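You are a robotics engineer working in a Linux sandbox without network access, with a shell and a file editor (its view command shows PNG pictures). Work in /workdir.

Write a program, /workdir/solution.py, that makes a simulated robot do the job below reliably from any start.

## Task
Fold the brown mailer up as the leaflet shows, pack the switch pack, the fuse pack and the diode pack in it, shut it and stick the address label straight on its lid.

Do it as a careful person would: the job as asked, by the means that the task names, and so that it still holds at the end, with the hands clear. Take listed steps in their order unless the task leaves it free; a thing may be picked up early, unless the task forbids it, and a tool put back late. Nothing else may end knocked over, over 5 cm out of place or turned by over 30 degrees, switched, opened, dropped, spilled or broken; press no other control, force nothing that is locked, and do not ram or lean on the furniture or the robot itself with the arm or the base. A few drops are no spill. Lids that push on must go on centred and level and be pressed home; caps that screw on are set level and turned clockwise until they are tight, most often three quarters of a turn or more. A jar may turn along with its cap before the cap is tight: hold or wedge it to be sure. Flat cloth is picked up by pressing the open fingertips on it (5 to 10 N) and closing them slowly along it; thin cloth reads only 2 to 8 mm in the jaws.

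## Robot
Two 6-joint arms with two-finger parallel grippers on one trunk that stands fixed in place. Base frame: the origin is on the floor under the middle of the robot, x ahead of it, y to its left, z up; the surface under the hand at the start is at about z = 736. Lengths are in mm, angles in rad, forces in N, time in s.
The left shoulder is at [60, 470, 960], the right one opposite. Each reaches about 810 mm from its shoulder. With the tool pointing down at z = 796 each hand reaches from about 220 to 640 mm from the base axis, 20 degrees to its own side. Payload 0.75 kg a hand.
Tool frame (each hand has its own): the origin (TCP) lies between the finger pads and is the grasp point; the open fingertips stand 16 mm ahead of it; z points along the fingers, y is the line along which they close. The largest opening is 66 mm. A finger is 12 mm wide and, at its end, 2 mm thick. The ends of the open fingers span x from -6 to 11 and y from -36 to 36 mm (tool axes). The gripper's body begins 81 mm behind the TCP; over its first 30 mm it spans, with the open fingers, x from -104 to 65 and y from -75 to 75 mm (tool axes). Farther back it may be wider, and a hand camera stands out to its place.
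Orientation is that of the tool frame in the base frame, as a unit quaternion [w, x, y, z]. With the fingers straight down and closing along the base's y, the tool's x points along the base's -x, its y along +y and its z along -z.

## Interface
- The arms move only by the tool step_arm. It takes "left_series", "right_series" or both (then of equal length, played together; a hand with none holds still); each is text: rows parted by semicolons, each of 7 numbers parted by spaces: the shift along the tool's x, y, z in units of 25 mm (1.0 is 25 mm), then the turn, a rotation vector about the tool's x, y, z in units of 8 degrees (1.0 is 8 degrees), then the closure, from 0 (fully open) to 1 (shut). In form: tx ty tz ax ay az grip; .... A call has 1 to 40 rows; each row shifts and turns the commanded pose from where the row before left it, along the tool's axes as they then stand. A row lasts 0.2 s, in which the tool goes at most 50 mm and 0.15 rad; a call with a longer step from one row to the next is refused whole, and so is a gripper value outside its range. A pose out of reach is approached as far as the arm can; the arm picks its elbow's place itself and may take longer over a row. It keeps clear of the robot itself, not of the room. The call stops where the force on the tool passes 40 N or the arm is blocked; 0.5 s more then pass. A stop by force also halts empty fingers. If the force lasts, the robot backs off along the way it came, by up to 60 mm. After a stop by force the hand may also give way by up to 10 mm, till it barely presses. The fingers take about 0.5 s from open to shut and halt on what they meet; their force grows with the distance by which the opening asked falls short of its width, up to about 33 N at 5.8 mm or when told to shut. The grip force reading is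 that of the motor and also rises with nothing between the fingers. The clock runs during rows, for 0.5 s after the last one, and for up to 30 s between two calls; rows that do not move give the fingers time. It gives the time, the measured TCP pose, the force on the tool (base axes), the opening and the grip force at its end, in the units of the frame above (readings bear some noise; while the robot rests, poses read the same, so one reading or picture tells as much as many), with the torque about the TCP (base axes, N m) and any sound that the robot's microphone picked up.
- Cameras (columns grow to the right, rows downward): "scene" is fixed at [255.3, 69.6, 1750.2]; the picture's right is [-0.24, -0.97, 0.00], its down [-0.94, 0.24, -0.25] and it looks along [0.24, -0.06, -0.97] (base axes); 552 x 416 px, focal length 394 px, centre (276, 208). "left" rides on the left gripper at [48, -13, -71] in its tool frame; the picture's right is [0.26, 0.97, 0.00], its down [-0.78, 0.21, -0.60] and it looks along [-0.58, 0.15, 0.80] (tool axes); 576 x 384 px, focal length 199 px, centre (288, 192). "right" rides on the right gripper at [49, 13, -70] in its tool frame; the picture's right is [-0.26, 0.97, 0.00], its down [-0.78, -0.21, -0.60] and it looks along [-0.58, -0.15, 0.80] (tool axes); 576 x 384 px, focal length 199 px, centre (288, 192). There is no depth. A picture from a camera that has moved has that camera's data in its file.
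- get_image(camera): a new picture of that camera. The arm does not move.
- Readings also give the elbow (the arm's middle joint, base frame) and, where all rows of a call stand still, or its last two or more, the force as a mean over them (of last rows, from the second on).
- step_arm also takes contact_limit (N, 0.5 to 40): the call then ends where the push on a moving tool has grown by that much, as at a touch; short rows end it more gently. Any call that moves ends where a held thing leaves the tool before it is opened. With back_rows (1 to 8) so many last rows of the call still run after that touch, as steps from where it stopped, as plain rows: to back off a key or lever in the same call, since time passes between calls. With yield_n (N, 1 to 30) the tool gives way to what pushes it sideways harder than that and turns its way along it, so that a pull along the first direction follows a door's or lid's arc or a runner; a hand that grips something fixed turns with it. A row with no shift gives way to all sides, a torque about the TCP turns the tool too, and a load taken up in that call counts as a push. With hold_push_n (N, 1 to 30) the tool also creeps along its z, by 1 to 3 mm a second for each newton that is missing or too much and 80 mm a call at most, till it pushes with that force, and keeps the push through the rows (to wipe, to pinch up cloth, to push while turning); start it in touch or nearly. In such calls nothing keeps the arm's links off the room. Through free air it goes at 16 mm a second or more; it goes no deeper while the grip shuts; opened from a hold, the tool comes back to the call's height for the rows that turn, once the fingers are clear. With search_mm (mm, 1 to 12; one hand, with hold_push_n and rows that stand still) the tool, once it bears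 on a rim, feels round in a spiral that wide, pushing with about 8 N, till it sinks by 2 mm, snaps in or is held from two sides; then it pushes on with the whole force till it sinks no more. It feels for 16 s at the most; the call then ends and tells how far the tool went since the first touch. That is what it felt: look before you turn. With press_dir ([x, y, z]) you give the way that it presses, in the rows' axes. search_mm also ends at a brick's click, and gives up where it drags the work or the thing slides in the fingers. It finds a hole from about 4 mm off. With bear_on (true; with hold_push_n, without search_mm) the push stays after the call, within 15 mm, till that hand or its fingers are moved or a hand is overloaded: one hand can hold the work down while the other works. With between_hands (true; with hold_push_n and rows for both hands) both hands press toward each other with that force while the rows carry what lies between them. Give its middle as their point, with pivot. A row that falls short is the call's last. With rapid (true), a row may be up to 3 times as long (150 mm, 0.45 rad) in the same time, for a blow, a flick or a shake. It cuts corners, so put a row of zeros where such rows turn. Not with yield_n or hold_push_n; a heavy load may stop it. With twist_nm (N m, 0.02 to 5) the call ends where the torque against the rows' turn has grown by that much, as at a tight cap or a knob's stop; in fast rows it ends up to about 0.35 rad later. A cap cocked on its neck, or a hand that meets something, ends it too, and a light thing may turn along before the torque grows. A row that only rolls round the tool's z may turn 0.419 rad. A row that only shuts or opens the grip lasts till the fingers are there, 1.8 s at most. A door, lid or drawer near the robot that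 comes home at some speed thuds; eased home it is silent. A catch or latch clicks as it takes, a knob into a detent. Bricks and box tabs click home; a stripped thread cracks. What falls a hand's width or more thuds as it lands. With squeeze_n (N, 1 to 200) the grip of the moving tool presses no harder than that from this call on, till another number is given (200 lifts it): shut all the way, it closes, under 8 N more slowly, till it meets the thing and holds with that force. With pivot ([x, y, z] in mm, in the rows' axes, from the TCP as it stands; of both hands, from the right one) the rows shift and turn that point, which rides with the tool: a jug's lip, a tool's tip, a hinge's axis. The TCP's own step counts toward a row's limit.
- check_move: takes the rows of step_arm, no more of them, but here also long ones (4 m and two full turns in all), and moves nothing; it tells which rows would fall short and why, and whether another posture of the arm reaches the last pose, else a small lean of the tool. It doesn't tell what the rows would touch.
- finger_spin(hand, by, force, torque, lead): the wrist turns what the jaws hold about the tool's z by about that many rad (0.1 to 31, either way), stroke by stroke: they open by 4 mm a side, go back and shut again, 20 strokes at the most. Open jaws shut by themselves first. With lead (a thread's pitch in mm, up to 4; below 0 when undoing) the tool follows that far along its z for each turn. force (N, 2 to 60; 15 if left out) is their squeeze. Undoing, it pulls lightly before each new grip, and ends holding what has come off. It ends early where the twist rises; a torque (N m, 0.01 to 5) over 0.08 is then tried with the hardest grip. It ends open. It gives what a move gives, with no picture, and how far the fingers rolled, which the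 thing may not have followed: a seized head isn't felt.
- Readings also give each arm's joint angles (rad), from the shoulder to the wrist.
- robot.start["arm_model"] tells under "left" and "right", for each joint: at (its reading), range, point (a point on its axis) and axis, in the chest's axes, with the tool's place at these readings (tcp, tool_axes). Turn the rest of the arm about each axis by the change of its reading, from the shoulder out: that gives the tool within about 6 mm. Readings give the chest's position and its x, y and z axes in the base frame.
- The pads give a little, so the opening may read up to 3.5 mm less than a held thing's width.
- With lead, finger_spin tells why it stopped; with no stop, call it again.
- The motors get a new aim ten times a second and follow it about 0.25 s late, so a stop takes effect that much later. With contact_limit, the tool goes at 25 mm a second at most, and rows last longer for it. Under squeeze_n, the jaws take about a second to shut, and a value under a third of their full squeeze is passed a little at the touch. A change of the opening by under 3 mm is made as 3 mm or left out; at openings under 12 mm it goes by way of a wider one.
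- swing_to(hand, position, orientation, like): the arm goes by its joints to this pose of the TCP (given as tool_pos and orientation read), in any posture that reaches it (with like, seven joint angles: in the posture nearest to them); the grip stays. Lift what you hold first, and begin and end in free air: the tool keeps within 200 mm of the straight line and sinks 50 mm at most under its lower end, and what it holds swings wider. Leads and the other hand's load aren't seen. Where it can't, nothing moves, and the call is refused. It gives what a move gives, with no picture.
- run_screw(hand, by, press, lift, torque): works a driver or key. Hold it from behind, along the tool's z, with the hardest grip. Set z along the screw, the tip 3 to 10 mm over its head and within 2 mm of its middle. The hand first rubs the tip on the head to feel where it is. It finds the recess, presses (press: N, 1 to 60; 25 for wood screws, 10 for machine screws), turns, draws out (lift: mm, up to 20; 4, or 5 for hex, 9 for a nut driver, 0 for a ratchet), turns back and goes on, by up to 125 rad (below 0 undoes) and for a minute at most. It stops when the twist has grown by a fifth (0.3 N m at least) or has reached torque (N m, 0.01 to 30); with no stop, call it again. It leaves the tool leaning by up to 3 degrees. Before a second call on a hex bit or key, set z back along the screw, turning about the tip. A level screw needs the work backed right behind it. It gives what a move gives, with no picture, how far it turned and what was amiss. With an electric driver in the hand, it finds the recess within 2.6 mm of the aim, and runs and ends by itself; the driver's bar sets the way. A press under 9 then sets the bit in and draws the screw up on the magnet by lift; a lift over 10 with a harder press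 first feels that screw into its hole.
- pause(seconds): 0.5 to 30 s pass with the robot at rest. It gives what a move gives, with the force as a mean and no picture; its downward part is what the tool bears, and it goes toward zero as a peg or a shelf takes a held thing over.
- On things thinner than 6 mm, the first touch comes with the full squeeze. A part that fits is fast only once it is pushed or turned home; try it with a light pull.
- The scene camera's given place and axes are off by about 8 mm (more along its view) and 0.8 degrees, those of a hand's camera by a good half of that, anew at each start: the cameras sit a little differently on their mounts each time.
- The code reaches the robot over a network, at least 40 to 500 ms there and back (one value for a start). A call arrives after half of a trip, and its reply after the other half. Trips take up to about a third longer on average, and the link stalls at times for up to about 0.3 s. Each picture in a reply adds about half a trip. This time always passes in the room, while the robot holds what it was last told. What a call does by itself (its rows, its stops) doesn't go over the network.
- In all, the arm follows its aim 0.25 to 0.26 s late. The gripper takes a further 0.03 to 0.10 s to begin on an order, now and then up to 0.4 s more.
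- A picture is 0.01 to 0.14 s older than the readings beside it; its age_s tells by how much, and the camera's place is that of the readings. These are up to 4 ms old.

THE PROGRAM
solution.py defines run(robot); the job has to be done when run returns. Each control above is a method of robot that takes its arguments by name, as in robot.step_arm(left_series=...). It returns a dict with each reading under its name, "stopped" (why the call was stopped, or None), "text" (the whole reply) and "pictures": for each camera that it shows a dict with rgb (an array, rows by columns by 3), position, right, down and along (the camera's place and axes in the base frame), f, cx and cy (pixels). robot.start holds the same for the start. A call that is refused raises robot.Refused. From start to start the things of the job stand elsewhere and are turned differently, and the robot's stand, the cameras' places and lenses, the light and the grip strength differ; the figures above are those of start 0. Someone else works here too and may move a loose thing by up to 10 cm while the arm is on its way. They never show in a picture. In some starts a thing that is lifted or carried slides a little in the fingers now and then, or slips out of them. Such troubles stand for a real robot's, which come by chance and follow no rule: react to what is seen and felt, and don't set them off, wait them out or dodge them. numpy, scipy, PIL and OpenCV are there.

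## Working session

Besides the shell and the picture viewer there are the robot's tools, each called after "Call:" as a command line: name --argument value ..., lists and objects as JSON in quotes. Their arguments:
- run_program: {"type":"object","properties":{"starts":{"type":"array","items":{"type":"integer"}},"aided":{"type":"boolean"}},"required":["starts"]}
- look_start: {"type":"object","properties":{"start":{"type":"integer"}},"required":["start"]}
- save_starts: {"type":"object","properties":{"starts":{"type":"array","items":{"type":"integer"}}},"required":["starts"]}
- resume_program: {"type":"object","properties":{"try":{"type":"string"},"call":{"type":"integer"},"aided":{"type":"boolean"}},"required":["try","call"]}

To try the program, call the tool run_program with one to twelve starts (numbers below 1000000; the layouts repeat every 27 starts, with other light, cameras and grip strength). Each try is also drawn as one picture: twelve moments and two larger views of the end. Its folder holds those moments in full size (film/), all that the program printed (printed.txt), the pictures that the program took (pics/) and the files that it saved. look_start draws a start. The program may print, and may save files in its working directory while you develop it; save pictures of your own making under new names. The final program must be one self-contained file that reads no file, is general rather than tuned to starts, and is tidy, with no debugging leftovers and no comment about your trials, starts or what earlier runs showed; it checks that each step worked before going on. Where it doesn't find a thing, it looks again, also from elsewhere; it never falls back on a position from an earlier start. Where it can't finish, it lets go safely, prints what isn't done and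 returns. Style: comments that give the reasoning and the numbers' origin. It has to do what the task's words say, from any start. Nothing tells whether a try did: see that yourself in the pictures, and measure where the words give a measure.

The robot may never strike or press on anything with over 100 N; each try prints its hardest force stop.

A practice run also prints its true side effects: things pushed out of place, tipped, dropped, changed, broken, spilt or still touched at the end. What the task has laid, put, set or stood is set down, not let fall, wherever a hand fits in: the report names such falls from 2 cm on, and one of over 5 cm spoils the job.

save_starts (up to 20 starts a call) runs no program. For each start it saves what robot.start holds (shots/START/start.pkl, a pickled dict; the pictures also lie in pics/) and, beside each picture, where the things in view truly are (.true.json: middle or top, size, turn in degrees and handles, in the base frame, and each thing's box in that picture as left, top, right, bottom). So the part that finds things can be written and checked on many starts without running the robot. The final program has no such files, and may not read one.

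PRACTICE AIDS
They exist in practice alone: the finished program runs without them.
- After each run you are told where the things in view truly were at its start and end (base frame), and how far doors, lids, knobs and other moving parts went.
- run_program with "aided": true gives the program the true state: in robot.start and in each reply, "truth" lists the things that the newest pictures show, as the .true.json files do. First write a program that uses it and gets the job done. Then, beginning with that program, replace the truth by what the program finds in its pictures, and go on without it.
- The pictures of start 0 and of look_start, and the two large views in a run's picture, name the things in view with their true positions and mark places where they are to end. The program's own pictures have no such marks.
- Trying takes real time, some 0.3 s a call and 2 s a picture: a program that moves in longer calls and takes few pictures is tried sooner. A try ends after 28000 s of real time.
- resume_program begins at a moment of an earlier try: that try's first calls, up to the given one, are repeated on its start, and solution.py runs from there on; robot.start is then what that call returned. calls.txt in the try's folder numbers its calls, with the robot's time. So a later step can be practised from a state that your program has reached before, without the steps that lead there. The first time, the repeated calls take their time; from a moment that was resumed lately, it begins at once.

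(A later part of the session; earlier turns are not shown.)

Call:
resume_program --try "073_start8" --call 111 --aided true

```text
start 8: the program crashed; ended at 402 s after 84 calls; force stops 0; side effects: none; picture: runs/074_start8/film.png
truly, at the start (base frame, mm): brown mailer middle [460.0, -242.0, 746.0], turned 3.0 degrees; switch pack middle [305.0, 65.0, 753.0], turned 39.0 degrees; brown mailer inside top [460.0, -238.0, 748.0], turned 3.0 degrees; fuse pack middle [399.0, 77.0, 753.0], turned 27.0 degrees; diode pack middle [413.0, 158.0, 753.0], turned 112.0 degrees; address label middle [541.0, 6.0, 820.0], turned -60.0 degrees; brown mailer left outer wall middle [346.0, -249.0, 746.0], turned to -0.0 degrees (shut 90.0, open 0.0); brown mailer left wall top middle [311.0, -251.0, 746.0], turned to -0.0 degrees (shut 90.0, open 0.0); brown mailer left back ear middle [353.0, -167.0, 746.0], turned to 0.0 degrees (shut 90.0, open 0.0); brown mailer tuck flap middle [446.0, -1.0, 746.0], turned to -0.0 degrees (shut 90.0, open 0.0); brown mailer left inner wall middle [277.0, -253.0, 746.0], turned to -0.0 degrees (shut 90.0, open 0.0); brown mailer left front ear middle [363.0, -330.0, 746.0], turned to -0.0 degrees (shut 90.0, open 0.0); brown mailer back wall middle [456.0, -159.0, 746.0], turned to -0.0 degrees (shut 90.0, open 0.0); brown mailer left lid wing middle [356.0, -84.0, 746.0], turned to 0.0 degrees (shut 90.0, open 0.0); brown mailer front wall middle [465.0, -325.0, 746.0], turned to 0.0 degrees (shut 90.0, open 0.0); brown mailer lid middle [451.0, -78.0, 746.0], turned to -0.0 degrees (shut 90.0, open 0.0)
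truly, at the end (base frame, mm): brown mailer middle [388.0, -192.0, 746.0], turned -95.0 degrees; switch pack middle [305.0, 65.0, 753.0], turned 39.0 degrees; brown mailer inside top [392.0, -193.0, 748.0], turned -95.0 degrees; diode pack middle [413.0, 158.0, 753.0], turned 112.0 degrees; address label middle [541.0, 6.0, 820.0], turned -60.0 degrees; brown mailer right wall top middle [374.0, -342.0, 746.0], turned to 0.4 degrees (shut 90.0, open 0.0); brown mailer right back ear middle [414.0, -286.0, 779.0], turned to 60.4 degrees (shut 90.0, open 0.0); brown mailer right outer wall middle [377.0, -307.0, 746.0], turned to 0.0 degrees (shut 90.0, open 0.0); brown mailer right inner wall middle [370.0, -375.0, 747.0], turned to 0.0 degrees (shut 90.0, open 0.0); brown mailer right lid wing middle [425.0, -287.0, 859.0], turned to 36.8 degrees (shut 90.0, open 0.0); brown mailer left front ear middle [341.0, -85.0, 776.0], turned to -1.2 degrees (shut 90.0, open 0.0); brown mailer right front ear middle [322.0, -289.0, 776.0], turned to -1.2 degrees (shut 90.0, open 0.0); brown mailer front wall middle [332.0, -187.0, 777.0], turned to 81.3 degrees (shut 90.0, open 0.0); brown mailer left lid wing middle [457.0, -103.0, 859.0], turned to 0.2 degrees (shut 90.0, open 0.0); brown mailer left outer wall middle [399.0, -78.0, 747.0], turned to 0.2 degrees (shut 90.0, open 0.0); brown mailer lid middle [448.0, -198.0, 859.0], turned to 5.1 degrees (shut 90.0, open 0.0)
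truly, parts that move: brown mailer left outer wall turns from 90 (shut) to 0 (open) degrees: -0 at the start, -0 to 1.2 on the way, 0.2 at the end; brown mailer left wall top turns from 90 (shut) to 0 (open) degrees: -0 at the start, -0 to -0 on the way, 0 at the end; brown mailer left back ear turns from 90 (shut) to 0 (open) degrees: 0 at the start, -1.1 to 1.1 on the way, -1.1 at the end; brown mailer tuck flap turns from 90 (shut) to 0 (open) degrees: -0 at the start, -0 to -0 on the way, -0 at the end; brown mailer left inner wall turns from 90 (shut) to 0 (open) degrees: -0 at the start, -0 to -0 on the way, -0 at the end; brown mailer left front ear turns from 90 (shut) to 0 (open) degrees: -0 at the start, -2.6 to -0 on the way, -1.2 at the end; brown mailer back wall turns from 90 (shut) to 0 (open) degrees: -0 at the start, -0 to 140.9 on the way, 83.3 at the end; brown mailer left lid wing turns from 90 (shut) to 0 (open) degrees: 0 at the start, 0 to 0.2 on the way, 0.2 at the end
test
```

```bash
cd /workdir && W=400 ./l.sh
```

```text
== 074_start8
114 228s look M[441,-262,746]/10/0 F81 B35
121 247s look M[499,-203,746]/140/0 F81 B34
126 262s engage R@[25,200,0] az90 el15 r90 f0.2 L@[140,-25,3] az-30 el54 r225 f0
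155 319s perform B52|B87 lid4|B136 lid7|B141 lid11 RBe-8|B128 lid4 RBe-1|B87|B83
158 319s look M[501,-201,746]/141/0 F81 B82
168 357s look M[379,-199,746]/-100/0 F80 B80
172 366s engage R@[117,70,0] az60 el32 r90 f0.5 L@[-45,-94,2] az-128 el0 r90 f0
192 401s perform F91|B84 RBe17|B92 RBe54|B78 RBe103 Rw64|B84 RBe60 Rw37|F81
195 401s look M[388,-192,746]/-95/0 F81 B83 lid5 RBe60 Rw37
states 126 158 172 195
```

```bash
cd /workdir && python3 - <<'E'
import sys; sys.path.insert(0,'dev')
from ed import sub
sub('55',"def __init__(self, shape, ways, keys_for, also_clear_of=()):","def __init__(self, shape, ways, keys_for, variants=()):")
sub('55',"""    The first two keys are free of the card; the third touches it or takes hold.\"\"\"""","""    The first two keys are free of the card; the third touches it or takes hold.
    Each of the variants gives other angles that some hinges may take meanwhile.\"\"\"""")
sub('55',"for key in keys[len(keys) // 2:] + keys[:len(keys) // 2] + [keys[2]._replace(shape=s) for s in also_clear_of]:","varied = [key._replace(shape=key.shape.bent(angles)) for key in keys[2:] for angles in variants]\n        for key in keys[len(keys) // 2:] + keys[:len(keys) // 2] + varied:")
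sub('55',"def pressing(shape, spots, also_clear_of=(), push","def pressing(shape, spots, variants=(), push")
sub('55',"return Stroke(shape, ways, keys_for, also_clear_of)","return Stroke(shape, ways, keys_for, variants)")
sub('55',"force=0.0, heel=0.0):","force=0.0, heel=0.0, variants=()):")
sub('55',"""last, backed_off(last)]

    return Stroke(shape, ways, keys_for)""","""last, backed_off(last)]

    return Stroke(shape, ways, keys_for, variants)""")
sub('70',"[shape.bent(last)]","[last]")
sub('70',"[shape.bent({'back wall': a}) for a in (120, 145)]","[{'back wall': a} for a in (120, 145)]")
sub('70',"""90 - sx * np.arange(10, 81, 10), (32, 37, 42, 48), ALL_ROUND[::2],
                    follows=(0.15, 0.25, 0.35, 0.5))""","""90 - sx * np.array([60, 70, 80]), (30, 35, 41, 48), ALL_ROUND,
                    follows=(0.15, 0.22, 0.3, 0.4))""")
sub('70',"rubbing=[f'{side} front ear'], back_to=0.45, haste=2.5),","rubbing=[name], back_to=0.5, haste=2.5,\n                          variants=[{'back wall': 90}]),")
E
cat > /tmp/w.py <<'E'
import sys; sys.path[:0]=['/workdir','/workdir/dev']
from lib import *
from ways import show
s=Mailer(angles={'front wall':82,'back wall':80})
show(fold_back_ear(s,'right').strokes[0],30)
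E
python3 /tmp/w.py
```

```text
14 20/32/60/1/0.35:3.3 60/32/90/1/0.5:3.5 40/32/90/1/0.35:3.5 30/32/90/1/0.25:3.6 50/32/90/1/0.5:3.6 40/32/60/1/0.5:3.7 30/32/90/1/0.35:4.0 40/37/60/1/0.5:4.2 20/32/90/1/0.25:4.4 30/37/90/1/0.25:4.5 30/32/270/1/0.15:4.6 20/32/90/1/0.15:4.6 40/37/90/1/0.35:4.6 50/32/240/1/0.5:4.9
```

```bash
cd /workdir && python3 build.py >/dev/null; python3 /tmp/w.py
```

```text
14 10/41/315/1/0.4:2.0 10/41/300/1/0.4:2.4 10/41/330/1/0.4:2.5 10/35/90/1/0.22:2.6 20/35/90/1/0.3:2.9 30/35/90/1/0.4:2.9 10/35/90/1/0.3:3.9 20/30/300/1/0.4:3.9 20/35/285/1/0.4:4.1 10/41/90/1/0.3:4.2 20/35/315/1/0.4:4.2 10/41/15/1/0.4:4.4 10/41/345/1/0.4:4.4 10/30/300/1/0.3:4.5
```

```bash
cd /workdir && python3 - <<'E'
import sys; sys.path.insert(0,'dev')
from ed import sub
sub('70',"""[(117 * sx, 70, 0)], 90 - sx * np.array([60, 70, 80]), (30, 35, 41, 48), ALL_ROUND,
                    follows=(0.15, 0.22, 0.3, 0.4))""","""[(117 * sx, 67, 0)], 90 - sx * np.array([70, 80, 90]), (30, 35, 41), ALL_ROUND,
                    follows=(0, 0.08, 0.16, 0.25, 0.35))""")
E
python3 build.py >/dev/null; time python3 /tmp/w.py
```

```text
18 0/35/270/1/0.16:2.5 0/35/270/1/0.08:2.7 0/41/315/1/0.35:3.0 10/35/270/1/0.25:3.2 10/41/345/1/0.25:3.3 0/35/315/1/0.25:3.5 0/41/345/1/0.16:3.5 10/35/315/1/0.35:3.5 0/35/285/1/0.25:3.6 20/35/90/1/0.35:3.8 0/35/300/1/0.25:3.8 10/35/270/1/0.16:3.9 0/41/90/1/0.16:3.9 20/35/270/1/0.35:4.0 0/35/255/1/0.16:4.2 10/41/330/1/0.35:4.3 0/41/330/1/0.35:4.4 10/41/90/1/0.25:4.4
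real	0m0.655s
user	0m0.866s
sys	0m0.060s
```

```bash
cd /workdir && python3 - <<'E'
import sys; sys.path.insert(0,'dev')
from ed import sub
sub('55',"def sweeping(shape, name, ways, goal, gap=0.0,","def sweeping(shape, name, ways, goal, gaps=(0, 0),")
sub('55',"""            frame = bent.frame[name]
            axis = rotate(frame, hinge_axis(next(iter(goal))))""","""            frame, gap = bent.frame[name], np.interp(haste * share, (0, 1), gaps)
            axis = rotate(frame, hinge_axis(next(iter(goal))))""")
s=open('src/70_folding.py').read()
a=s.index('def fold_back_ear'); b=s.index('def fold_front_ear')
s=s[:a]+'''def fold_back_ear(shape, side):
    """The wing stands over this ear, so the hand stays in front of it and reaches behind the ear with one
    finger.  That pushes low down, where it hardly bends the wall."""
    name, sx = f'{side} back ear', SIDES[side]
    ways = all_ways([(116 * sx, 68, 0)], 90 - sx * np.array([78, 86, 94]), (31, 36, 42), range(120, 241, 15), follows=(0, 0.06, 0.12, 0.2))
    ways = ways._replace(finger=np.sign(ways.axes[:, 1, 1]))
    return Task([sweeping(shape, name, ways, {name: EAR_CREASE}, (OPEN, 22), dwell=6, rubbing=[name], back_to=0.55, haste=2,
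                          variants=[{'back wall': 90}]), holding_front(shape, side)])


'''+s[b:]
open('src/70_folding.py','w').write(s)
E
python3 build.py >/dev/null; time python3 /tmp/w.py
```

```text
1 12/31/180/-1/0.2:4.4
real	0m0.672s
user	0m0.754s
sys	0m0.067s
```

```bash
cd /workdir && cat > /tmp/w2.py <<'E'
import sys; sys.path[:0]=['/workdir','/workdir/dev']
from lib import *
from why import why
s=Mailer(angles={'front wall':91,'back wall':90})
why(lambda: fold_back_ear(s,'right'),0,12)
print(hand_balls(66)[28:])
E
python3 /tmp/w2.py
```

```text
[116.  68.   0.] head -4 f -1.0 0.06 room 0.30 key 5 right front ear ball 27 gap 3
[116.  68.   0.] head 4 f -1.0 0.12 room 0.24 key 5 right front ear ball 27 gap 2
[116.  68.   0.] head 12 f -1.0 0.12 room 0.16 key 4 right inner wall ball 34 gap 2
[116.  68.   0.] head 4 f -1.0 0.06 room 0.16 key 4 right inner wall ball 34 gap 2
[116.  68.   0.] head 4 f -1.0 0.12 room 0.16 key 3 right inner wall ball 34 gap 2
[116.  68.   0.] head -4 f -1.0 0.0 room 0.16 key 4 right inner wall ball 34 gap 2
[116.  68.   0.] head -4 f -1.0 0.06 room 0.16 key 3 right inner wall ball 34 gap 2
[116.  68.   0.] head 12 f -1.0 0.2 room 0.12 key 5 right front ear ball 27 gap 1
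[116.  68.   0.] head 4 f -1.0 0.12 room 0.10 key 7 right wing ball 32 gap 1
[116.  68.   0.] head -4 f -1.0 0.06 room 0.06 key 7 right wing ball 32 gap 0
[116.  68.   0.] head 12 f -1.0 0.12 room 0.05 key 1 right wing ball 26 gap -0
[116.  68.   0.] head 12 f -1.0 0.12 room 0.02 key 7 right wing ball 24 gap -1
[[ -10.   -63.   -90.    15. ]
 [ -10.    63.   -90.    15. ]
 [  10.   -63.   -90.    15. ]
 [  10.    63.   -90.    15. ]
 [   0.   -36.   -95.    24. ]
 [   0.    36.   -95.    24. ]
 [  52.     0.   -84.    19. ]
 [ -80.     0.  -112.    32. ]
 [  -4.     0.  -112.    38. ]
 [   0.     0.  -158.    36. ]
 [   0.     0.  -199.7   42. ]]
```

```bash
cd /workdir && cat > /tmp/dp.py <<'E'
import sys; sys.path[:0]=['/workdir','/workdir/dev']
from lib import *
AZ=np.arange(-50,61,10); EL=np.arange(25,56,5); RO=np.arange(0,360,15)
a,e,r=np.meshgrid(AZ,EL,RO,indexing='ij'); axes=leaning(a.ravel(),e.ravel(),r.ravel())
name='right back ear'
for h in (16,24):
 for gap,fs in ((0,(1,)),(25,(1,-1)),(45,(1,-1)),(66,(1,-1))):
  for f in fs:
    S=[]
    for th in range(0,147,18):
        m=Mailer(angles={'front wall':91,'back wall':92 if th<100 else 86,name:th}); fr=m.frame[name]
        tool=touching(axes,np.full(len(axes),f),gap,apply(fr,[118,51.5+h,0]),fr[:3,2]); hb=hand_balls(gap); B=moved_balls(tool,hb)[...,:3]
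        w=(m.distance(B,['right wing','lid'])-hb[:,3]).min(1)
        o=((np.minimum(m.distance(B,['right front ear','front wall','back wall']),B[...,2]-3)-hb[:,3])[:,8:]).min(1)*2.5
        s=(m.distance(B,[name])-hb[:,3]).min(1)
        S.append(np.where(s>-1.2,np.minimum(w,o),-9).reshape(a.shape))
    V=[S[0]]
    for s in S[1:]: V.append(np.minimum(s,ndimage.maximum_filter(V[-1],(5,3,3),mode=('nearest','nearest','wrap'))))
    i=np.array(np.unravel_index(V[-1].argmax(),a.shape)); path=[i]
    for v,s in zip(V[-2::-1],S[-2::-1]):
        c=[((i[0]+x),(i[1]+y),(i[2]+z)%24) for x in (0,-1,1,-2,2) for y in (0,-1,1) for z in (0,-1,1) if 0<=i[0]+x<len(AZ) and 0<=i[1]+y<len(EL)]
        i=np.array(next(k for k in c if v[k]>=V[-1].max())); path.append(i)
    print(h,gap,f,'best %.0f'%V[-1].max(),' '.join(f'{AZ[p[0]]}/{EL[p[1]]}/{RO[p[2]]}' for p in path[::-1]))
E
python3 /tmp/dp.py
```

```text
16 0 1 best 22 20/45/45 0/45/30 -10/45/30 -30/45/15 -30/45/15 -30/45/15 -30/50/0 -30/45/345 -30/45/345
16 25 1 best 18 0/35/315 -10/35/300 -30/35/300 -30/35/300 -30/35/300 -30/35/300 -30/40/285 -30/40/300 -40/45/315
16 25 -1 best 19 20/45/60 10/45/45 -10/45/30 -20/45/15 -30/45/15 -30/45/15 -30/50/0 -30/45/345 -40/45/345
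16 45 1 best 18 0/30/315 -10/30/300 -20/30/300 -20/30/285 -20/30/285 -20/30/285 -20/35/300 -30/40/300 -40/45/315
16 45 -1 best 13 20/40/45 10/40/30 -10/40/30 -20/45/30 -30/45/15 -30/45/15 -30/50/0 -40/50/0 -50/50/0
16 66 1 best 22 0/30/315 -10/30/300 -30/30/300 -30/30/300 -30/30/300 -30/30/300 -20/30/300 -30/35/300 -30/40/315
16 66 -1 best 15 0/35/135 -20/35/135 -40/35/135 -50/40/135 -50/40/135 -50/40/135 -50/45/135 -50/45/135 -50/40/150
24 0 1 best 22 10/40/60 0/45/45 -20/45/45 -30/50/30 -30/55/15 -30/55/0 -30/55/345 -40/55/345 -40/50/345
24 25 1 best 19 0/40/330 -10/40/315 -30/40/300 -30/40/300 -30/40/300 -30/40/285 -30/45/300 -40/50/315 -50/45/315
24 25 -1 best 19 20/40/45 10/40/30 -10/40/30 -20/40/15 -30/40/15 -30/40/15 -30/45/0 -30/45/345 -50/50/330
24 45 1 best 22 0/35/330 -10/30/315 -20/25/300 -20/25/300 -20/25/300 -20/25/300 -20/30/300 -30/35/300 -40/40/315
24 45 -1 best 14 0/25/135 -20/25/120 -20/25/120 -20/25/105 -20/25/105 -20/25/105 -20/25/90 -20/25/90 -20/25/90
24 66 1 best 26 0/30/315 -10/30/315 -30/30/315 -30/30/315 -30/30/315 -30/35/315 -30/40/315 -30/45/315 -50/50/330
24 66 -1 best 20 -10/40/180 -20/40/165 -40/40/150 -50/45/150 -50/45/150 -50/45/150 -50/45/150 -50/40/150 -50/40/150
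```

```bash
cd /workdir && python3 - <<'E'
import sys; sys.path.insert(0,'dev')
from ed import sub
s=open('src/55_strokes.py').read()
a=s.index('def sweeping'); b=s.index('def pinching')
s=s[:a]+'''def sweeping(shape, name, ways, hinge, goal, dwell, rest, rubbing, haste=1.0, slide=NO_PUSH, force=0.0, heel=0.0, variants=()):
    """The shut fingers push a panel's underside until the hinge is bent to the goal, dwell, and ease off to rest.
    Meanwhile the hand tips about the mailer's x, haste times faster than the panel, and its tips slide on the panel.
    They bear with their very end, or with their flank as far back as heel."""
    def keys_for(shape, ways):
        now = shape.angles[hinge]

        def key(angle, off=0.0, out=True):
            bent, share = shape.bent({hinge: angle}), (angle - now) / (goal - now)
            frame = bent.frame[name]
            axes = turn(X, ways.follow * min(haste * share, 1)) @ ways.axes
            point = apply(frame, ways.spot + (min(1.5 * share, 1) if out else 1) * slide - (off + FINGER_TAPER * heel) * Z)
            return Key(touching(axes, 1, 0, point, frame[:3, 2]) @ shift(heel * Z), 0, bent, rubbing,
                       push=force * share * (not off) * frame[:3, 2])

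        arc = [key(angle) for angle in np.linspace(now, goal, 9)[1:]]
        home = [key(angle, out=False) for angle in np.linspace(goal, rest, 4)[1:-1]] + [key(rest, 6, False)]
        return [backed_off(key(now, 20), 40), key(now, 6), *arc[:-1], arc[-1]._replace(wait=dwell), *home, backed_off(home[-1])]

    return Stroke(shape, ways, keys_for, variants)


'''+s[b:]
open('src/55_strokes.py','w').write(s)
s=open('src/70_folding.py').read()
a=s.index('def fold_back_ear'); b=s.index('def side_panels')
s=s[:a]+'''def fold_back_ear(shape, side):
    """The wing stands over this ear, so the hand comes from the side and soon ducks in front of the wing.
    It pushes low down, where it hardly bends the wall."""
    name, sx = f'{side} back ear', SIDES[side]
    ways = all_ways([(118 * sx, 69, 0)], 90 - sx * np.array([60, 70, 80, 90]), (35, 40, 45, 50, 56), ALL_ROUND, follows=(15, 25, 35, 45))
    return Task([sweeping(shape, name, ways, name, EAR_CREASE, 6, 78, [name], haste=2.7, variants=[{'back wall': 92}]),
                 holding_front(shape, side)])


def fold_front_ear(shape, side):
    """This ear is open from above, so the flank of the fingers can push its top edge round."""
    name = f'{side} front ear'
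    ways = all_ways([(114 * SIDES[side], -104.5, 0)], ALL_ROUND[::2], (66, 78), ALL_ROUND[::2])
    return Task([sweeping(shape.bent({'front wall': 91}), name, ways, name, EAR_CREASE, 6, 84, [name, f'{side} back ear'], heel=16),
                 holding_front(shape, side)])


'''+s[b:]
open('src/70_folding.py','w').write(s)
sub('70',"""    now = shape.angles['back wall']
""","")
sub('70',"follows=(0.2, 0.35, 0.5, 0.65))","follows=(20, 36, 52, 68))")
sub('70',"""{'back wall': WALL_CREASE + 6}, dwell=20, back_to=(85 - now) / (WALL_CREASE + 6 - now),
                      slide=-50 * Y, rubbing=['front wall'], force=3)""","""'back wall', WALL_CREASE + 5, 20, 85, ['front wall'], slide=-50 * Y, force=3)""")
E
python3 build.py >/dev/null; time python3 /tmp/w.py;  N=50 ./go.sh x_back 074_start8/state_158 063_start0/state_210 | grep -v tow
```

```text
18 0/40/240/1/25:2.1 0/35/255/1/15:2.7 10/40/225/1/35:2.7 10/40/210/1/45:2.8 10/35/225/1/35:3.0 20/45/285/1/45:3.1 10/45/225/1/45:3.4 0/45/240/1/35:3.5 10/40/225/1/45:3.6 0/50/315/1/25:3.9 0/45/60/1/25:3.9 10/45/45/1/35:4.0 0/40/225/1/35:4.2 0/45/225/1/35:4.2 20/35/210/1/45:4.3 10/40/45/1/35:4.4 10/35/240/1/35:4.5 0/50/300/1/35:4.5
158 319s step 3 [15, 34]
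164 354s engage R@[118,69,0] az-0 el40 r240 f25 L@[-45,-94,2] az-128 el0 r90 f0
174 381s step 4 [64, 44]
175 388s engage R@[195,-20,0] az12 el0 r270 f0.0 L@[-20,-94,2] az-128 el0 r270 f0
187 413s step 5 [122, 34]
188 420s engage R@[114,-104,0] az-90 el78 r120 f0 L@[-45,-94,2] az-128 el0 r90 f0
198 446s step 6 [26, 40]
204 469s engage R@[146,-10,0] az-18 el0 r90 f0 L@[-35,-94,2] az-128 el0 r270 f0
216 500s step 7 [15, 28]
223 536s engage R@[-118,69,0] az180 el40 r120 f25 L@[45,-94,2] az-78 el0 r90 f0
233 563s step 8 [64, 45]
234 565s engage R@[-195,-30,0] az-168 el0 r90 f0.25 L@[20,-94,2] az-65 el0 r90 f0
246 590s step 9 [122, 28]
247 596s engage R@[-114,-104,0] az-150 el66 r300 f0 L@[45,-94,2] az-78 el0 r90 f0
257 622s step 10 [26, 36]
258 628s engage R@[-146,20,0] az-156 el0 r90 f0 L@[35,-94,2] az-65 el0 r90 f0
270 659s DONE
real	0m0.620s
user	0m0.875s
sys	0m0.042s
```

Call:
resume_program --try "074_start8" --call 158 --aided true

```text
start 8: the program crashed; ended at 590 s after 139 calls; force stops 0; side effects: none; picture: runs/075_start8/film.png
truly, at the start (base frame, mm): brown mailer middle [460.0, -242.0, 746.0], turned 3.0 degrees; switch pack middle [305.0, 65.0, 753.0], turned 39.0 degrees; brown mailer inside top [460.0, -238.0, 748.0], turned 3.0 degrees; fuse pack middle [399.0, 77.0, 753.0], turned 27.0 degrees; diode pack middle [413.0, 158.0, 753.0], turned 112.0 degrees; address label middle [541.0, 6.0, 820.0], turned -60.0 degrees; brown mailer left outer wall middle [346.0, -249.0, 746.0], turned to -0.0 degrees (shut 90.0, open 0.0); brown mailer left wall top middle [311.0, -251.0, 746.0], turned to -0.0 degrees (shut 90.0, open 0.0); brown mailer left back ear middle [353.0, -167.0, 746.0], turned to 0.0 degrees (shut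 90.0, open 0.0); brown mailer tuck flap middle [446.0, -1.0, 746.0], turned to -0.0 degrees (shut 90.0, open 0.0); brown mailer left inner wall middle [277.0, -253.0, 746.0], turned to -0.0 degrees (shut 90.0, open 0.0); brown mailer left front ear middle [363.0, -330.0, 746.0], turned to -0.0 degrees (shut 90.0, open 0.0); brown mailer back wall middle [456.0, -159.0, 746.0], turned to -0.0 degrees (shut 90.0, open 0.0); brown mailer left lid wing middle [356.0, -84.0, 746.0], turned to 0.0 degrees (shut 90.0, open 0.0); brown mailer front wall middle [465.0, -325.0, 746.0], turned to 0.0 degrees (shut 90.0, open 0.0); brown mailer lid middle [451.0, -78.0, 746.0], turned to -0.0 degrees (shut 90.0, open 0.0)
truly, at the end (base frame, mm): brown mailer middle [359.0, -64.0, 746.0], turned 101.0 degrees; switch pack middle [294.0, 116.0, 753.0], turned 20.0 degrees; brown mailer inside top [355.0, -65.0, 748.0], turned 101.0 degrees; fuse pack middle [418.0, 87.0, 753.0], turned 20.0 degrees; diode pack middle [413.0, 158.0, 753.0], turned 112.0 degrees; address label middle [541.0, 6.0, 820.0], turned -60.0 degrees; brown mailer right wall top middle [343.0, 21.0, 811.0], turned to 60.3 degrees (shut 90.0, open 0.0); brown mailer right inner wall middle [349.0, -10.0, 803.0], turned to 55.3 degrees (shut 90.0, open 0.0); brown mailer left front ear middle [433.0, -154.0, 776.0], turned to -1.2 degrees (shut 90.0, open 0.0); brown mailer right front ear middle [377.0, 21.0, 779.0], turned to 88.1 degrees (shut 90.0, open 0.0); brown mailer right outer wall middle [343.0, 21.0, 778.0], turned to 83.9 degrees (shut 90.0, open 0.0); brown mailer front wall middle [414.0, -54.0, 777.0], turned to 81.7 degrees (shut 90.0, open 0.0); brown mailer right lid wing middle [261.0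, 14.0, 855.0], turned to 0.7 degrees (shut 90.0, open 0.0); brown mailer left outer wall middle [380.0, -177.0, 746.0], turned to 0.1 degrees (shut 90.0, open 0.0); brown mailer left back ear middle [319.0, -176.0, 775.0], turned to -1.0 degrees (shut 90.0, open 0.0); brown mailer left lid wing middle [296.0, -173.0, 855.0], turned to 0.2 degrees (shut 90.0, open 0.0)
truly, parts that move: brown mailer left outer wall turns from 90 (shut) to 0 (open) degrees: -0 at the start, -0 to 0.6 on the way, 0.1 at the end; brown mailer left wall top turns from 90 (shut) to 0 (open) degrees: -0 at the start, -0 to -0 on the way, -0 at the end; brown mailer left back ear turns from 90 (shut) to 0 (open) degrees: 0 at the start, -1.1 to 1.1 on the way, -1 at the end; brown mailer tuck flap turns from 90 (shut) to 0 (open) degrees: -0 at the start, -0 to -0 on the way, -0 at the end; brown mailer left inner wall turns from 90 (shut) to 0 (open) degrees: -0 at the start, -0 to -0 on the way, -0 at the end; brown mailer left front ear turns from 90 (shut) to 0 (open) degrees: -0 at the start, -1.3 to -0 on the way, -1.2 at the end; brown mailer back wall turns from 90 (shut) to 0 (open) degrees: -0 at the start, -0 to 140.9 on the way, 74 at the end; brown mailer left lid wing turns from 90 (shut) to 0 (open) degrees: 0 at the start, 0 to 0.2 on the way, 0.2 at the end
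test
```

```bash
cd /workdir && W=400 ./l.sh
```

```text
== 075_start8
161 341s look M[501,-201,746]/141/0 F81 B82
168 358s look M[379,-199,746]/-100/0 F80 B80
173 373s engage R@[118,69,0] az-0 el40 r240 f25 L@[-45,-94,2] az-128 el0 r90 f0
193 408s perform F90|F93 B84 RBe14 T3|F90 RBe89|B74 RBe141|RBe100|RBe84|F81
196 408s look M[379,-198,746]/-100/0 F81 B74 RBe84
200 416s engage R@[195,-20,0] az12 el0 r270 f0.12 L@[-20,-94,2] az-128 el0 r270 f0
218 446s perform F84|F67 tip17 T17|F86 Rt3 Ri3 tip0|Ro3 Rt65 Ri13 T2|Rt70 Ri4|Rt51|F81
221 446s look M[377,-197,746]/-99/0 F81 B74 RBe83 Rt51
225 454s engage R@[114,-104,0] az-90 el78 r150 f0 L@[-45,-94,2] az-128 el0 r90 f0
244 488s perform F89|RFe14|RFe146|RFe122|RFe87|F81
247 488s look M[381,-192,746]/-97/0 F81 B73 RBe83 RFe87 Rt51
257 520s look M[380,-44,746]/111/0 F80 B73 RBe83 RFe87 Rt51
266 540s look M[360,-62,746]/100/0 F79 B73 RBe83 RFe87 Rt51
270 547s engage L@[146,-15,0] az-6 el0 r270 f0 R@[-50,-94,2] az-115 el0 r270 f0
286 574s STOP stopped in row 8 (left hand): the held thing left the tool; the commanded pose is now the measured one
294 589s perform F92|F75 tip16 T16|Ro6 Rt134 Ri8 T16|F91 Ro10 Rt118 tip0|RBe90 RFe89 Ro87 Rt69 Ri2|RBe96 Ri42|Ro90 Rt63 Ri76|RBe93|RBe89|RBe92 Rt56 Ri108|Ri116|RBe88 Ro85 Rt60 Ri57|F82
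297 589s look M[359,-64,746]/101/0 F82 B74 RBe87 RFe88 Ro84 Rt60 Ri55
states 173 196 200 221 225 247 270 297
```

```bash
cd /workdir
python3 - <<'E'
import sys; sys.path.insert(0,'dev')
from ed import sub
sub('55',"""        under = arc[0]._replace(tool=shift(7 * Z - (ways.spot + 22) * Y) @ arc[0].tool, shape=tipped(arc[0].shape))
        near = under._replace(tool=shift(72 * outward) @ under.tool, shape=tipped(shape))
""","""        near = backed_off(arc[0], 20, 0)
        if shape.angles[foot] < 45:
            arc[0] = arc[0]._replace(tool=shift(7 * Z - (ways.spot + 22) * Y) @ arc[0].tool, shape=tipped(arc[0].shape))
            near = arc[0]._replace(tool=shift(72 * outward) @ arc[0].tool, shape=tipped(shape))
""")
sub('55',"near, under, *arc[1:], arc[-1]._replace(gap=0.0, wait=1.6)","near, *arc, arc[-1]._replace(gap=0.0, wait=1.6)")
sub('55',"bent = shape.bent({'front wall': 90, **dict(zip(names, angles))})","bent = shape.bent(dict(zip(names, angles)))")
sub('70',"Task([rolling(shape, side_panels(side), range(-20, 21, 5), stages),","Task([rolling(shape.bent({'front wall': 91}), side_panels(side), range(-20, 21, 5), stages),")
sub('55',"push=NO_PUSH, slopes=(38, 360)):","push=NO_PUSH, upright=None):")
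sub('55',"""        lack = np.clip(shape.slope(name), *slopes) - shape.slope(name)
        held = shape.bent({name: shape.angles[name] + lack})
        keys = [key(held, min(28 + 1.7 * abs(lack), OPEN))._replace(shape=shape, touching=()), key(held, wait=1.0, push=push)]""","""        held = shape.bent(upright or {name: shape.angles[name] + max(38 - shape.slope(name), 0)})
        lack = abs(held.slope(name) - shape.slope(name))
        keys = [key(held, min(28 + 1.7 * lack, OPEN))._replace(shape=shape, touching=()), key(held, wait=1.0, push=push)]""")
sub('70',"slopes=(slope, slope))","upright={'front wall': slope})")
open('src/70_folding.py','a').write('''

def lock_side(shape, side):
    """The ears fit under the wall's top only while the front and back walls are upright.  The back wall
    has sprung back the most, so the other hand rights it by the far wing while the side is squeezed home."""
    wing = next(f'{other} wing' for other in SIDES if other != side)
    upright = {'back wall': 92, 'lid': shape.angles['lid'] + 4}
    stages = (((88, 62, 50), 90, 0, 48), ((90, 75, 55), 90, 31, 45), ((90, 85, 65), 90, 43, 34), ((90, 85, 80), 90, 50, 23), ((90, 90, 90), 90, 52, 10))
    return Task([rolling(shape.bent(upright), side_panels(side), range(-20, 21, 5), stages),
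                 righting(shape, wing, spots_on(wing, 36, [-SIDES[side] * -10], MID), upright)])
''')
sub('55',"def handles(",'''def righting(shape, name, spots, upright):
    """Take a flap where it is, and hold it where the hinges have these angles."""
    def keys_for(shape, ways):
        taken, held = (Key(bent.frame[name] @ placed(ways.axes, TIP, ways.spot), 0.0, bent, (name,)) for bent in (shape, shape.bent(upright)))
        around, off = taken._replace(gap=44.0), held._replace(gap=44.0, wait=0.6)
        return [backed_off(around, 40, 5), around, held._replace(speed=25, push=-4 * Z, wait=0.6), off, backed_off(off, 40, 5)]

    return Stroke(shape, astride(name, spots, np.arange(-75, 76, 12.5)), keys_for)


def handles(''')
sub('dev/x_back.py',"(lambda s,d=d:roll_side(s,d),0,side_angles(d,90,90,90),lambda A,sl=sl:sl(A)>255)]","(lambda s,d=d:roll_side(s,d),0,side_angles(d,85,60,55),lambda A,sl=sl:sl(A)>175),\n      (lambda s,d=d:lock_side(s,d),0,side_angles(d,90,90,90),lambda A,sl=sl:sl(A)>255)]")
E
N=50 ./go.sh x_back 075_start8/state_297 063_start0/state_210 | head -5
```

```text
297 589s step 7 [6, 15]
298 595s engage L@[146,-5,0] az-18 el0 r270 f0 R@[-108,173,2] az168 el0 r90 f0
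308 622s step 8 [17, 28]
309 630s engage R@[-118,69,0] az170 el40 r150 f45 L@[45,-94,2] az-78 el0 r90 f0
319 657s step 9 [68, 45]
```

Call:
resume_program --try "075_start8" --call 297 --aided true

```text
start 8: the program crashed; ended at 639 s after 31 calls; force stops 0; side effects: none; picture: runs/076_start8/film.png
truly, at the start (base frame, mm): brown mailer middle [460.0, -242.0, 746.0], turned 3.0 degrees; switch pack middle [305.0, 65.0, 753.0], turned 39.0 degrees; brown mailer inside top [460.0, -238.0, 748.0], turned 3.0 degrees; fuse pack middle [399.0, 77.0, 753.0], turned 27.0 degrees; diode pack middle [413.0, 158.0, 753.0], turned 112.0 degrees; address label middle [541.0, 6.0, 820.0], turned -60.0 degrees; brown mailer left outer wall middle [346.0, -249.0, 746.0], turned to -0.0 degrees (shut 90.0, open 0.0); brown mailer left wall top middle [311.0, -251.0, 746.0], turned to -0.0 degrees (shut 90.0, open 0.0); brown mailer left back ear middle [353.0, -167.0, 746.0], turned to 0.0 degrees (shut 90.0, open 0.0); brown mailer tuck flap middle [446.0, -1.0, 746.0], turned to -0.0 degrees (shut 90.0, open 0.0); brown mailer left inner wall middle [277.0, -253.0, 746.0], turned to -0.0 degrees (shut 90.0, open 0.0); brown mailer left front ear middle [363.0, -330.0, 746.0], turned to -0.0 degrees (shut 90.0, open 0.0); brown mailer back wall middle [456.0, -159.0, 746.0], turned to -0.0 degrees (shut 90.0, open 0.0); brown mailer left lid wing middle [356.0, -84.0, 746.0], turned to 0.0 degrees (shut 90.0, open 0.0); brown mailer front wall middle [465.0, -325.0, 746.0], turned to 0.0 degrees (shut 90.0, open 0.0); brown mailer lid middle [451.0, -78.0, 746.0], turned to -0.0 degrees (shut 90.0, open 0.0)
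truly, at the end (base frame, mm): brown mailer middle [370.0, -63.0, 746.0], turned 105.0 degrees; switch pack middle [294.0, 116.0, 753.0], turned 20.0 degrees; brown mailer inside top [366.0, -64.0, 748.0], turned 105.0 degrees; fuse pack middle [418.0, 87.0, 753.0], turned 20.0 degrees; diode pack middle [413.0, 158.0, 753.0], turned 112.0 degrees; address label middle [541.0, 6.0, 820.0], turned -60.0 degrees; brown mailer left lid wing middle [329.0, -172.0, 858.0], turned to -0.3 degrees (shut 90.0, open 0.0); brown mailer right inner wall middle [346.0, 26.0, 808.0], turned to 53.5 degrees (shut 90.0, open 0.0); brown mailer right front ear middle [382.0, 24.0, 780.0], turned to 86.6 degrees (shut 90.0, open 0.0); brown mailer right wall top middle [338.0, 56.0, 797.0], turned to 63.4 degrees (shut 90.0, open 0.0); brown mailer right outer wall middle [343.0, 38.0, 770.0], turned to 49.1 degrees (shut 90.0, open 0.0); brown mailer front wall middle [424.0, -49.0, 777.0], turned to 81.4 degrees (shut 90.0, open 0.0); brown mailer right back ear middle [316.0, 8.0, 779.0], turned to 84.1 degrees (shut 90.0, open 0.0); brown mailer right lid wing middle [280.0, 12.0, 858.0], turned to 0.7 degrees (shut 90.0, open 0.0); brown mailer left back ear middle [342.0, -176.0, 776.0], turned to -1.0 degrees (shut 90.0, open 0.0); brown mailer lid middle [304.0, -80.0, 858.0], turned to -0.1 degrees (shut 90.0, open 0.0)
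truly, parts that move: brown mailer left outer wall turns from 90 (shut) to 0 (open) degrees: -0 at the start, -0 to 0.6 on the way, 0.1 at the end; brown mailer left wall top turns from 90 (shut) to 0 (open) degrees: -0 at the start, -0 to -0 on the way, -0 at the end; brown mailer left back ear turns from 90 (shut) to 0 (open) degrees: 0 at the start, -1.1 to 0 on the way, -1 at the end; brown mailer tuck flap turns from 90 (shut) to 0 (open) degrees: -0 at the start, -0 to -0 on the way, -0 at the end; brown mailer left inner wall turns from 90 (shut) to 0 (open) degrees: -0 at the start, -0 to -0 on the way, -0 at the end; brown mailer left front ear turns from 90 (shut) to 0 (open) degrees: -0 at the start, -1.2 to -0 on the way, -1.2 at the end; brown mailer back wall turns from 90 (shut) to 0 (open) degrees: -0 at the start, -0 to 87.8 on the way, 87.8 at the end; brown mailer left lid wing turns from 90 (shut) to 0 (open) degrees: 0 at the start, -6.6 to 0.2 on the way, -0.3 at the end
test
```

```bash
cd /workdir && W=400 ./l.sh
```

```text
== 076_start8
301 597s look M[359,-64,746]/101/0 F82 B74 RBe87 RFe88 Ro84 Rt60 Ri55
301 597s engage L@[146,-5,0] az-18 el0 r270 f0 R@[-108,173,2] az168 el0 r90 f0
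325 638s perform RBe83 Ro51 Rt57 Lw-4|B81 Rt62|RBe104 RFe103 Ro57|F84 B84 RBe124 RFe123 Ro64|F87 B87 RBe139 RFe136 Ro69|RBe142 Ri53|F81 lid11 RBe84 RFe87 Ro49|lid-0 Lw-0
328 638s look M[370,-63,746]/105/0 F81 B88 RBe84 RFe87 Ro49 Rt63 Ri54
states 301 328
```

```bash
cd /workdir && python3 - <<'E'
import sys; sys.path.insert(0,'dev')
from ed import sub
s=open('src/70_folding.py').read()
a=s.index('def roll_side')
s=s[:a]+'''def right_back_wall(shape):
    """The ears fit under a side's top only while the walls are upright.  Friction in its crease keeps a wall nearly so."""
    upright = {'back wall': 92, 'lid': shape.angles['lid'] + 3}
    return Task([pinching(shape, 'tuck', spots_on('tuck', 36, (-40, 0, 40), MID), (upright, {'back wall': 88, 'lid': shape.angles['lid']}), 2)])


def roll_side(shape, side):
    stages = (((0, 135, 0), 33, 8, 60), ((22, 115, 0), 33, 13, 56), ((45, 95, 0), 34, 15, 54), ((70, 76, 0), 38, 15, 54),
              ((90, 74, 0), 44, 15, 54), ((90, 82, 0), 62, 17, 52), ((90, 92, 14), 78, 22, 50), ((90, 92, 38), 90, 31, 45),
              ((90, 92, 58), 90, 43, 34), ((90, 85, 80), 90, 50, 23), ((90, 90, 90), 90, 52, 10))
    now = min(shape.angles[f'{side} outer wall'], 50)
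    stages = [stage for stage in stages if stage[0][0] > now - 22]
    return Task([rolling(shape.bent({'front wall': 91}), side_panels(side), range(-20, 21, 5), stages),
                 holding_front(shape, side, (-20, -35, -50), toward=2)], lift=TIPPING * (now < 22))
'''
open('src/70_folding.py','w').write(s)
s=open('src/55_strokes.py').read()
s=s[:s.index('def righting')]+s[s.index('def handles'):]
open('src/55_strokes.py','w').write(s)
sub('55',"if shape.angles[foot] < 45:","if arc[0].shape.angles[foot] == 0:")
sub('dev/x_back.py',"(lambda s,d=d:roll_side(s,d),0,side_angles(d,85,60,55),lambda A,sl=sl:sl(A)>175),\n      (lambda s,d=d:lock_side(s,d),0,","(right_back_wall,1,{'back wall':88},lambda A:A['back wall']>85),\n      (lambda s,d=d:roll_side(s,d),0,")
E
N=50 ./go.sh x_back 076_start8/state_328 063_start0/state_210 | head -5
```

```text
328 638s step 7 [13, 38]
329 643s engage L@[146,20,0] az-24 el0 r270 f0 R@[-50,-94,2] az-115 el0 r270 f0
339 668s step 8 [15, 28]
340 675s engage R@[-118,69,0] az180 el40 r120 f25 L@[45,-94,2] az-78 el0 r90 f0
350 702s step 9 [65, 45]
```

Call:
resume_program --try "076_start8" --call 328 --aided true

```text
start 8: the program crashed; ended at 857 s after 130 calls; force stops 0; side effects: none; picture: runs/077_start8/film.png
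truly, at the start (base frame, mm): brown mailer middle [460.0, -242.0, 746.0], turned 3.0 degrees; switch pack middle [305.0, 65.0, 753.0], turned 39.0 degrees; brown mailer inside top [460.0, -238.0, 748.0], turned 3.0 degrees; fuse pack middle [399.0, 77.0, 753.0], turned 27.0 degrees; diode pack middle [413.0, 158.0, 753.0], turned 112.0 degrees; address label middle [541.0, 6.0, 820.0], turned -60.0 degrees; brown mailer left outer wall middle [346.0, -249.0, 746.0], turned to -0.0 degrees (shut 90.0, open 0.0); brown mailer left wall top middle [311.0, -251.0, 746.0], turned to -0.0 degrees (shut 90.0, open 0.0); brown mailer left back ear middle [353.0, -167.0, 746.0], turned to 0.0 degrees (shut 90.0, open 0.0); brown mailer tuck flap middle [446.0, -1.0, 746.0], turned to -0.0 degrees (shut 90.0, open 0.0); brown mailer left inner wall middle [277.0, -253.0, 746.0], turned to -0.0 degrees (shut 90.0, open 0.0); brown mailer left front ear middle [363.0, -330.0, 746.0], turned to -0.0 degrees (shut 90.0, open 0.0); brown mailer back wall middle [456.0, -159.0, 746.0], turned to -0.0 degrees (shut 90.0, open 0.0); brown mailer left lid wing middle [356.0, -84.0, 746.0], turned to 0.0 degrees (shut 90.0, open 0.0); brown mailer front wall middle [465.0, -325.0, 746.0], turned to 0.0 degrees (shut 90.0, open 0.0); brown mailer lid middle [451.0, -78.0, 746.0], turned to -0.0 degrees (shut 90.0, open 0.0)
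truly, at the end (base frame, mm): brown mailer middle [360.0, -60.0, 746.0], turned 120.0 degrees; switch pack middle [294.0, 116.0, 753.0], turned 20.0 degrees; brown mailer inside top [357.0, -62.0, 748.0], turned 120.0 degrees; fuse pack middle [418.0, 87.0, 753.0], turned 20.0 degrees; diode pack middle [413.0, 158.0, 753.0], turned 112.0 degrees; address label middle [541.0, 6.0, 820.0], turned -60.0 degrees; brown mailer tuck flap middle [298.0, -96.0, 936.0], turned to 0.5 degrees (shut 90.0, open 0.0); brown mailer lid middle [305.0, -92.0, 859.0], turned to 1.2 degrees (shut 90.0, open 0.0); brown mailer left lid wing middle [352.0, -174.0, 858.0], turned to -0.3 degrees (shut 90.0, open 0.0); brown mailer right lid wing middle [257.0, -9.0, 859.0], turned to 0.7 degrees (shut 90.0, open 0.0); brown mailer back wall middle [312.0, -87.0, 778.0], turned to 83.0 degrees (shut 90.0, open 0.0); brown mailer left back ear middle [373.0, -147.0, 779.0], turned to 83.7 degrees (shut 90.0, open 0.0); brown mailer right inner wall middle [314.0, 20.0, 810.0], turned to 54.3 degrees (shut 90.0, open 0.0); brown mailer left front ear middle [429.0, -110.0, 780.0], turned to 95.1 degrees (shut 90.0, open 0.0); brown mailer right back ear middle [291.0, -5.0, 779.0], turned to 84.1 degrees (shut 90.0, open 0.0); brown mailer front wall middle [409.0, -31.0, 777.0], turned to 80.7 degrees (shut 90.0, open 0.0)
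truly, parts that move: brown mailer left outer wall turns from 90 (shut) to 0 (open) degrees: -0 at the start, -0 to 2.8 on the way, 0.5 at the end; brown mailer left wall top turns from 90 (shut) to 0 (open) degrees: -0 at the start, -0 to 77.6 on the way, 50.3 at the end; brown mailer left back ear turns from 90 (shut) to 0 (open) degrees: 0 at the start, -1 to 146.7 on the way, 83.7 at the end; brown mailer tuck flap turns from 90 (shut) to 0 (open) degrees: -0 at the start, -0 to 0.7 on the way, 0.5 at the end; brown mailer left inner wall turns from 90 (shut) to 0 (open) degrees: -0 at the start, -0 to 12.2 on the way, 1.3 at the end; brown mailer left front ear turns from 90 (shut) to 0 (open) degrees: -0 at the start, -1.2 to 160.8 on the way, 95.1 at the end; brown mailer back wall turns from 90 (shut) to 0 (open) degrees: -0 at the start, -0 to 91.6 on the way, 83 at the end; brown mailer left lid wing turns from 90 (shut) to 0 (open) degrees: 0 at the start, -6.6 to 0.2 on the way, -0.3 at the end
test
```

```bash
cd /workdir && W=400 ./l.sh
```

```text
== 077_start8
332 645s look M[370,-63,746]/105/0 F81 B88 RBe84 RFe87 Ro49 Rt63 Ri54
332 645s engage L@[146,20,0] az-24 el0 r270 f0 R@[-50,-94,2] az-115 el0 r270 f0
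350 677s perform F89|B81 RBe89 Ro89 Rt59|Rt71 Ri66|RBe92 Rt77 Ri88|RBe90 Rt70 Ri110|Ri107
353 677s look M[365,-66,746]/106/0 F90 B81 RBe89 RFe87 Ro90 Rt70 Ri107
357 687s engage R@[-118,69,0] az180 el40 r120 f25 L@[45,-94,2] az-78 el0 r270 f0
375 720s perform B88 LBe18|LBe90|LBe147|B81 LBe143|LBe101|LBe84
378 720s look M[363,-67,746]/106/0 F91 B81 RBe90 RFe87 Ro90 Rt71 Ri104 LBe84
382 724s look M[363,-67,746]/106/0 F91 B81 RBe90 RFe90 Ro90 Rt71 Ri104 LBe84
382 724s engage R@[-195,-30,0] az180 el0 r90 f0.25 L@[20,-94,2] az-65 el0 r270 f0
399 752s perform F87|Ri102 Lt4 Li4|Lt78 Li12|Lt59 Li3|Lt50
402 752s look M[367,-67,746]/108/0 F85 B81 RBe90 RFe89 Ro89 Rt73 Ri100 LBe84 Lt50
406 761s look M[367,-67,746]/108/0 F85 B81 RBe89 RFe89 Ro89 Rt73 Ri100 LBe84 Lt50
406 761s engage R@[-114,-104,0] az180 el66 r120 f0 L@[45,-94,2] az-78 el0 r90 f0
423 792s perform F90|LFe12|LFe160|Ri97|Rt69 Ri65|LFe136|LFe95|F82 RFe87 Rt58 Ri54
426 792s look M[350,-74,746]/113/0 F82 B81 RBe89 RFe87 Ro87 Rt58 Ri54 LBe84 LFe95 Lt50
429 802s look M[350,-74,746]/113/0 F82 B81 RBe84 RFe87 Ro87 Rt58 Ri54 LBe84 LFe95 Lt50
440 820s look M[358,-60,746]/120/0 F81 B80 RBe84 RFe87 Ro87 Rt58 Ri54 LBe84 LFe95 Lt50
446 836s look M[358,-60,746]/120/0 F81 B80 RBe84 RFe87 Ro51 Rt58 Ri54 LBe84 LFe95 Lt50
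449 842s engage R@[-40,250,2] az90 el0 r90 f0
456 856s perform B92 RBe88|B88 RBe84|B83
458 856s look M[360,-60,746]/120/0 F81 B83 RBe84 RFe87 Ro51 Rt58 Ri54 LBe84 LFe95 Lt50
states 332 353 357 378 382 402 406 426 449 458
```

```bash
cd /workdir && cat > dev/x_lock.py <<'E'
def st(b,tag,*arms):
    A=SPY.angles(); log(tag,' '.join(f'{SHORT[k]}{A[k]:.1f}'+('' if tname(k) in SPY.fresh else '?') for k in ['front wall','back wall',*side_panels('right')]),*[(tipm(b,a,0,0).round(),fm(b,a),float(a.reading('gripper_width')),float(a.reading('grip_force'))) for a in arms])
def main(robot):
    b=begin(robot,Handler); rig=b.rig; L,R=rig.arms
    s=b.shape
    k=rolling(s,side_panels('right'),range(-20,21,5),[((90,70,107),90,5,30),((90,70,107),90,50,24),((90,90,90),90,50,10)])
    c,parts=pair_up([L],Task([k]),[way_costs(b.room,L,k,b.mailer.pose[None])[0]],[b.mailer.pose]); p=parts[0]; log(wstr(p))
    b.approach(parts); b.reach_in(p); keys=b.keys(p); out=rotate(b.mailer.pose,X)
    keys=[q._replace(tool=shift(out*(5 if q.gap>12 else 0))@q.tool) for q in keys]
    rig.move(b.path(p,keys[2:4])); st(b,'around',L)
    if 'MOCK' not in globals(): rig.view(L)
    for n in (6,12,200):
        rig.move(b.path(p,[keys[4]._replace(gap=0.0,wait=2)]),squeeze_n=n); st(b,f'squeeze{n}',L)
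        rig.pause(3); st(b,'pause',L)
        if n==200:
            if 'MOCK' not in globals(): rig.view(L)
            for a in (6,-10,0):
                rig.move(Path(L).line(b.mailer.pose@turn(Y,a,np.array([83,0,1.5]))@inverse(b.mailer.pose)@keys[4].tool,5).wait(.6)); st(b,f'tilt{a}',L)
        rig.move(b.path(p,[keys[3]._replace(wait=1)])); st(b,'open',L)
    save(b,'')
E
N=50 ./go.sh x_lock 077_start8/state_353 063_start0/state_210 | head -4
```

```text
353 677s L@[146,-5,0] az-6 el0 r270 f0
357 690s around F89.9 B81.1? Ro89.7 Rt70.1 Ri106.7 (array([78., -5., 15.]), array([ 4.,  4., -7.]), 30.4, 0.2)
358 693s squeeze6 F89.9 B81.1? Ro89.7 Rt70.1 Ri106.7 (array([80., -5., 15.]), array([ 4.,  4., -7.]), 30.4, 0.2)
358 693s pause F89.9 B81.1? Ro89.7 Rt70.1 Ri106.7 (array([80., -5., 15.]), array([ 4.,  4., -7.]), 30.4, 0.2)
```

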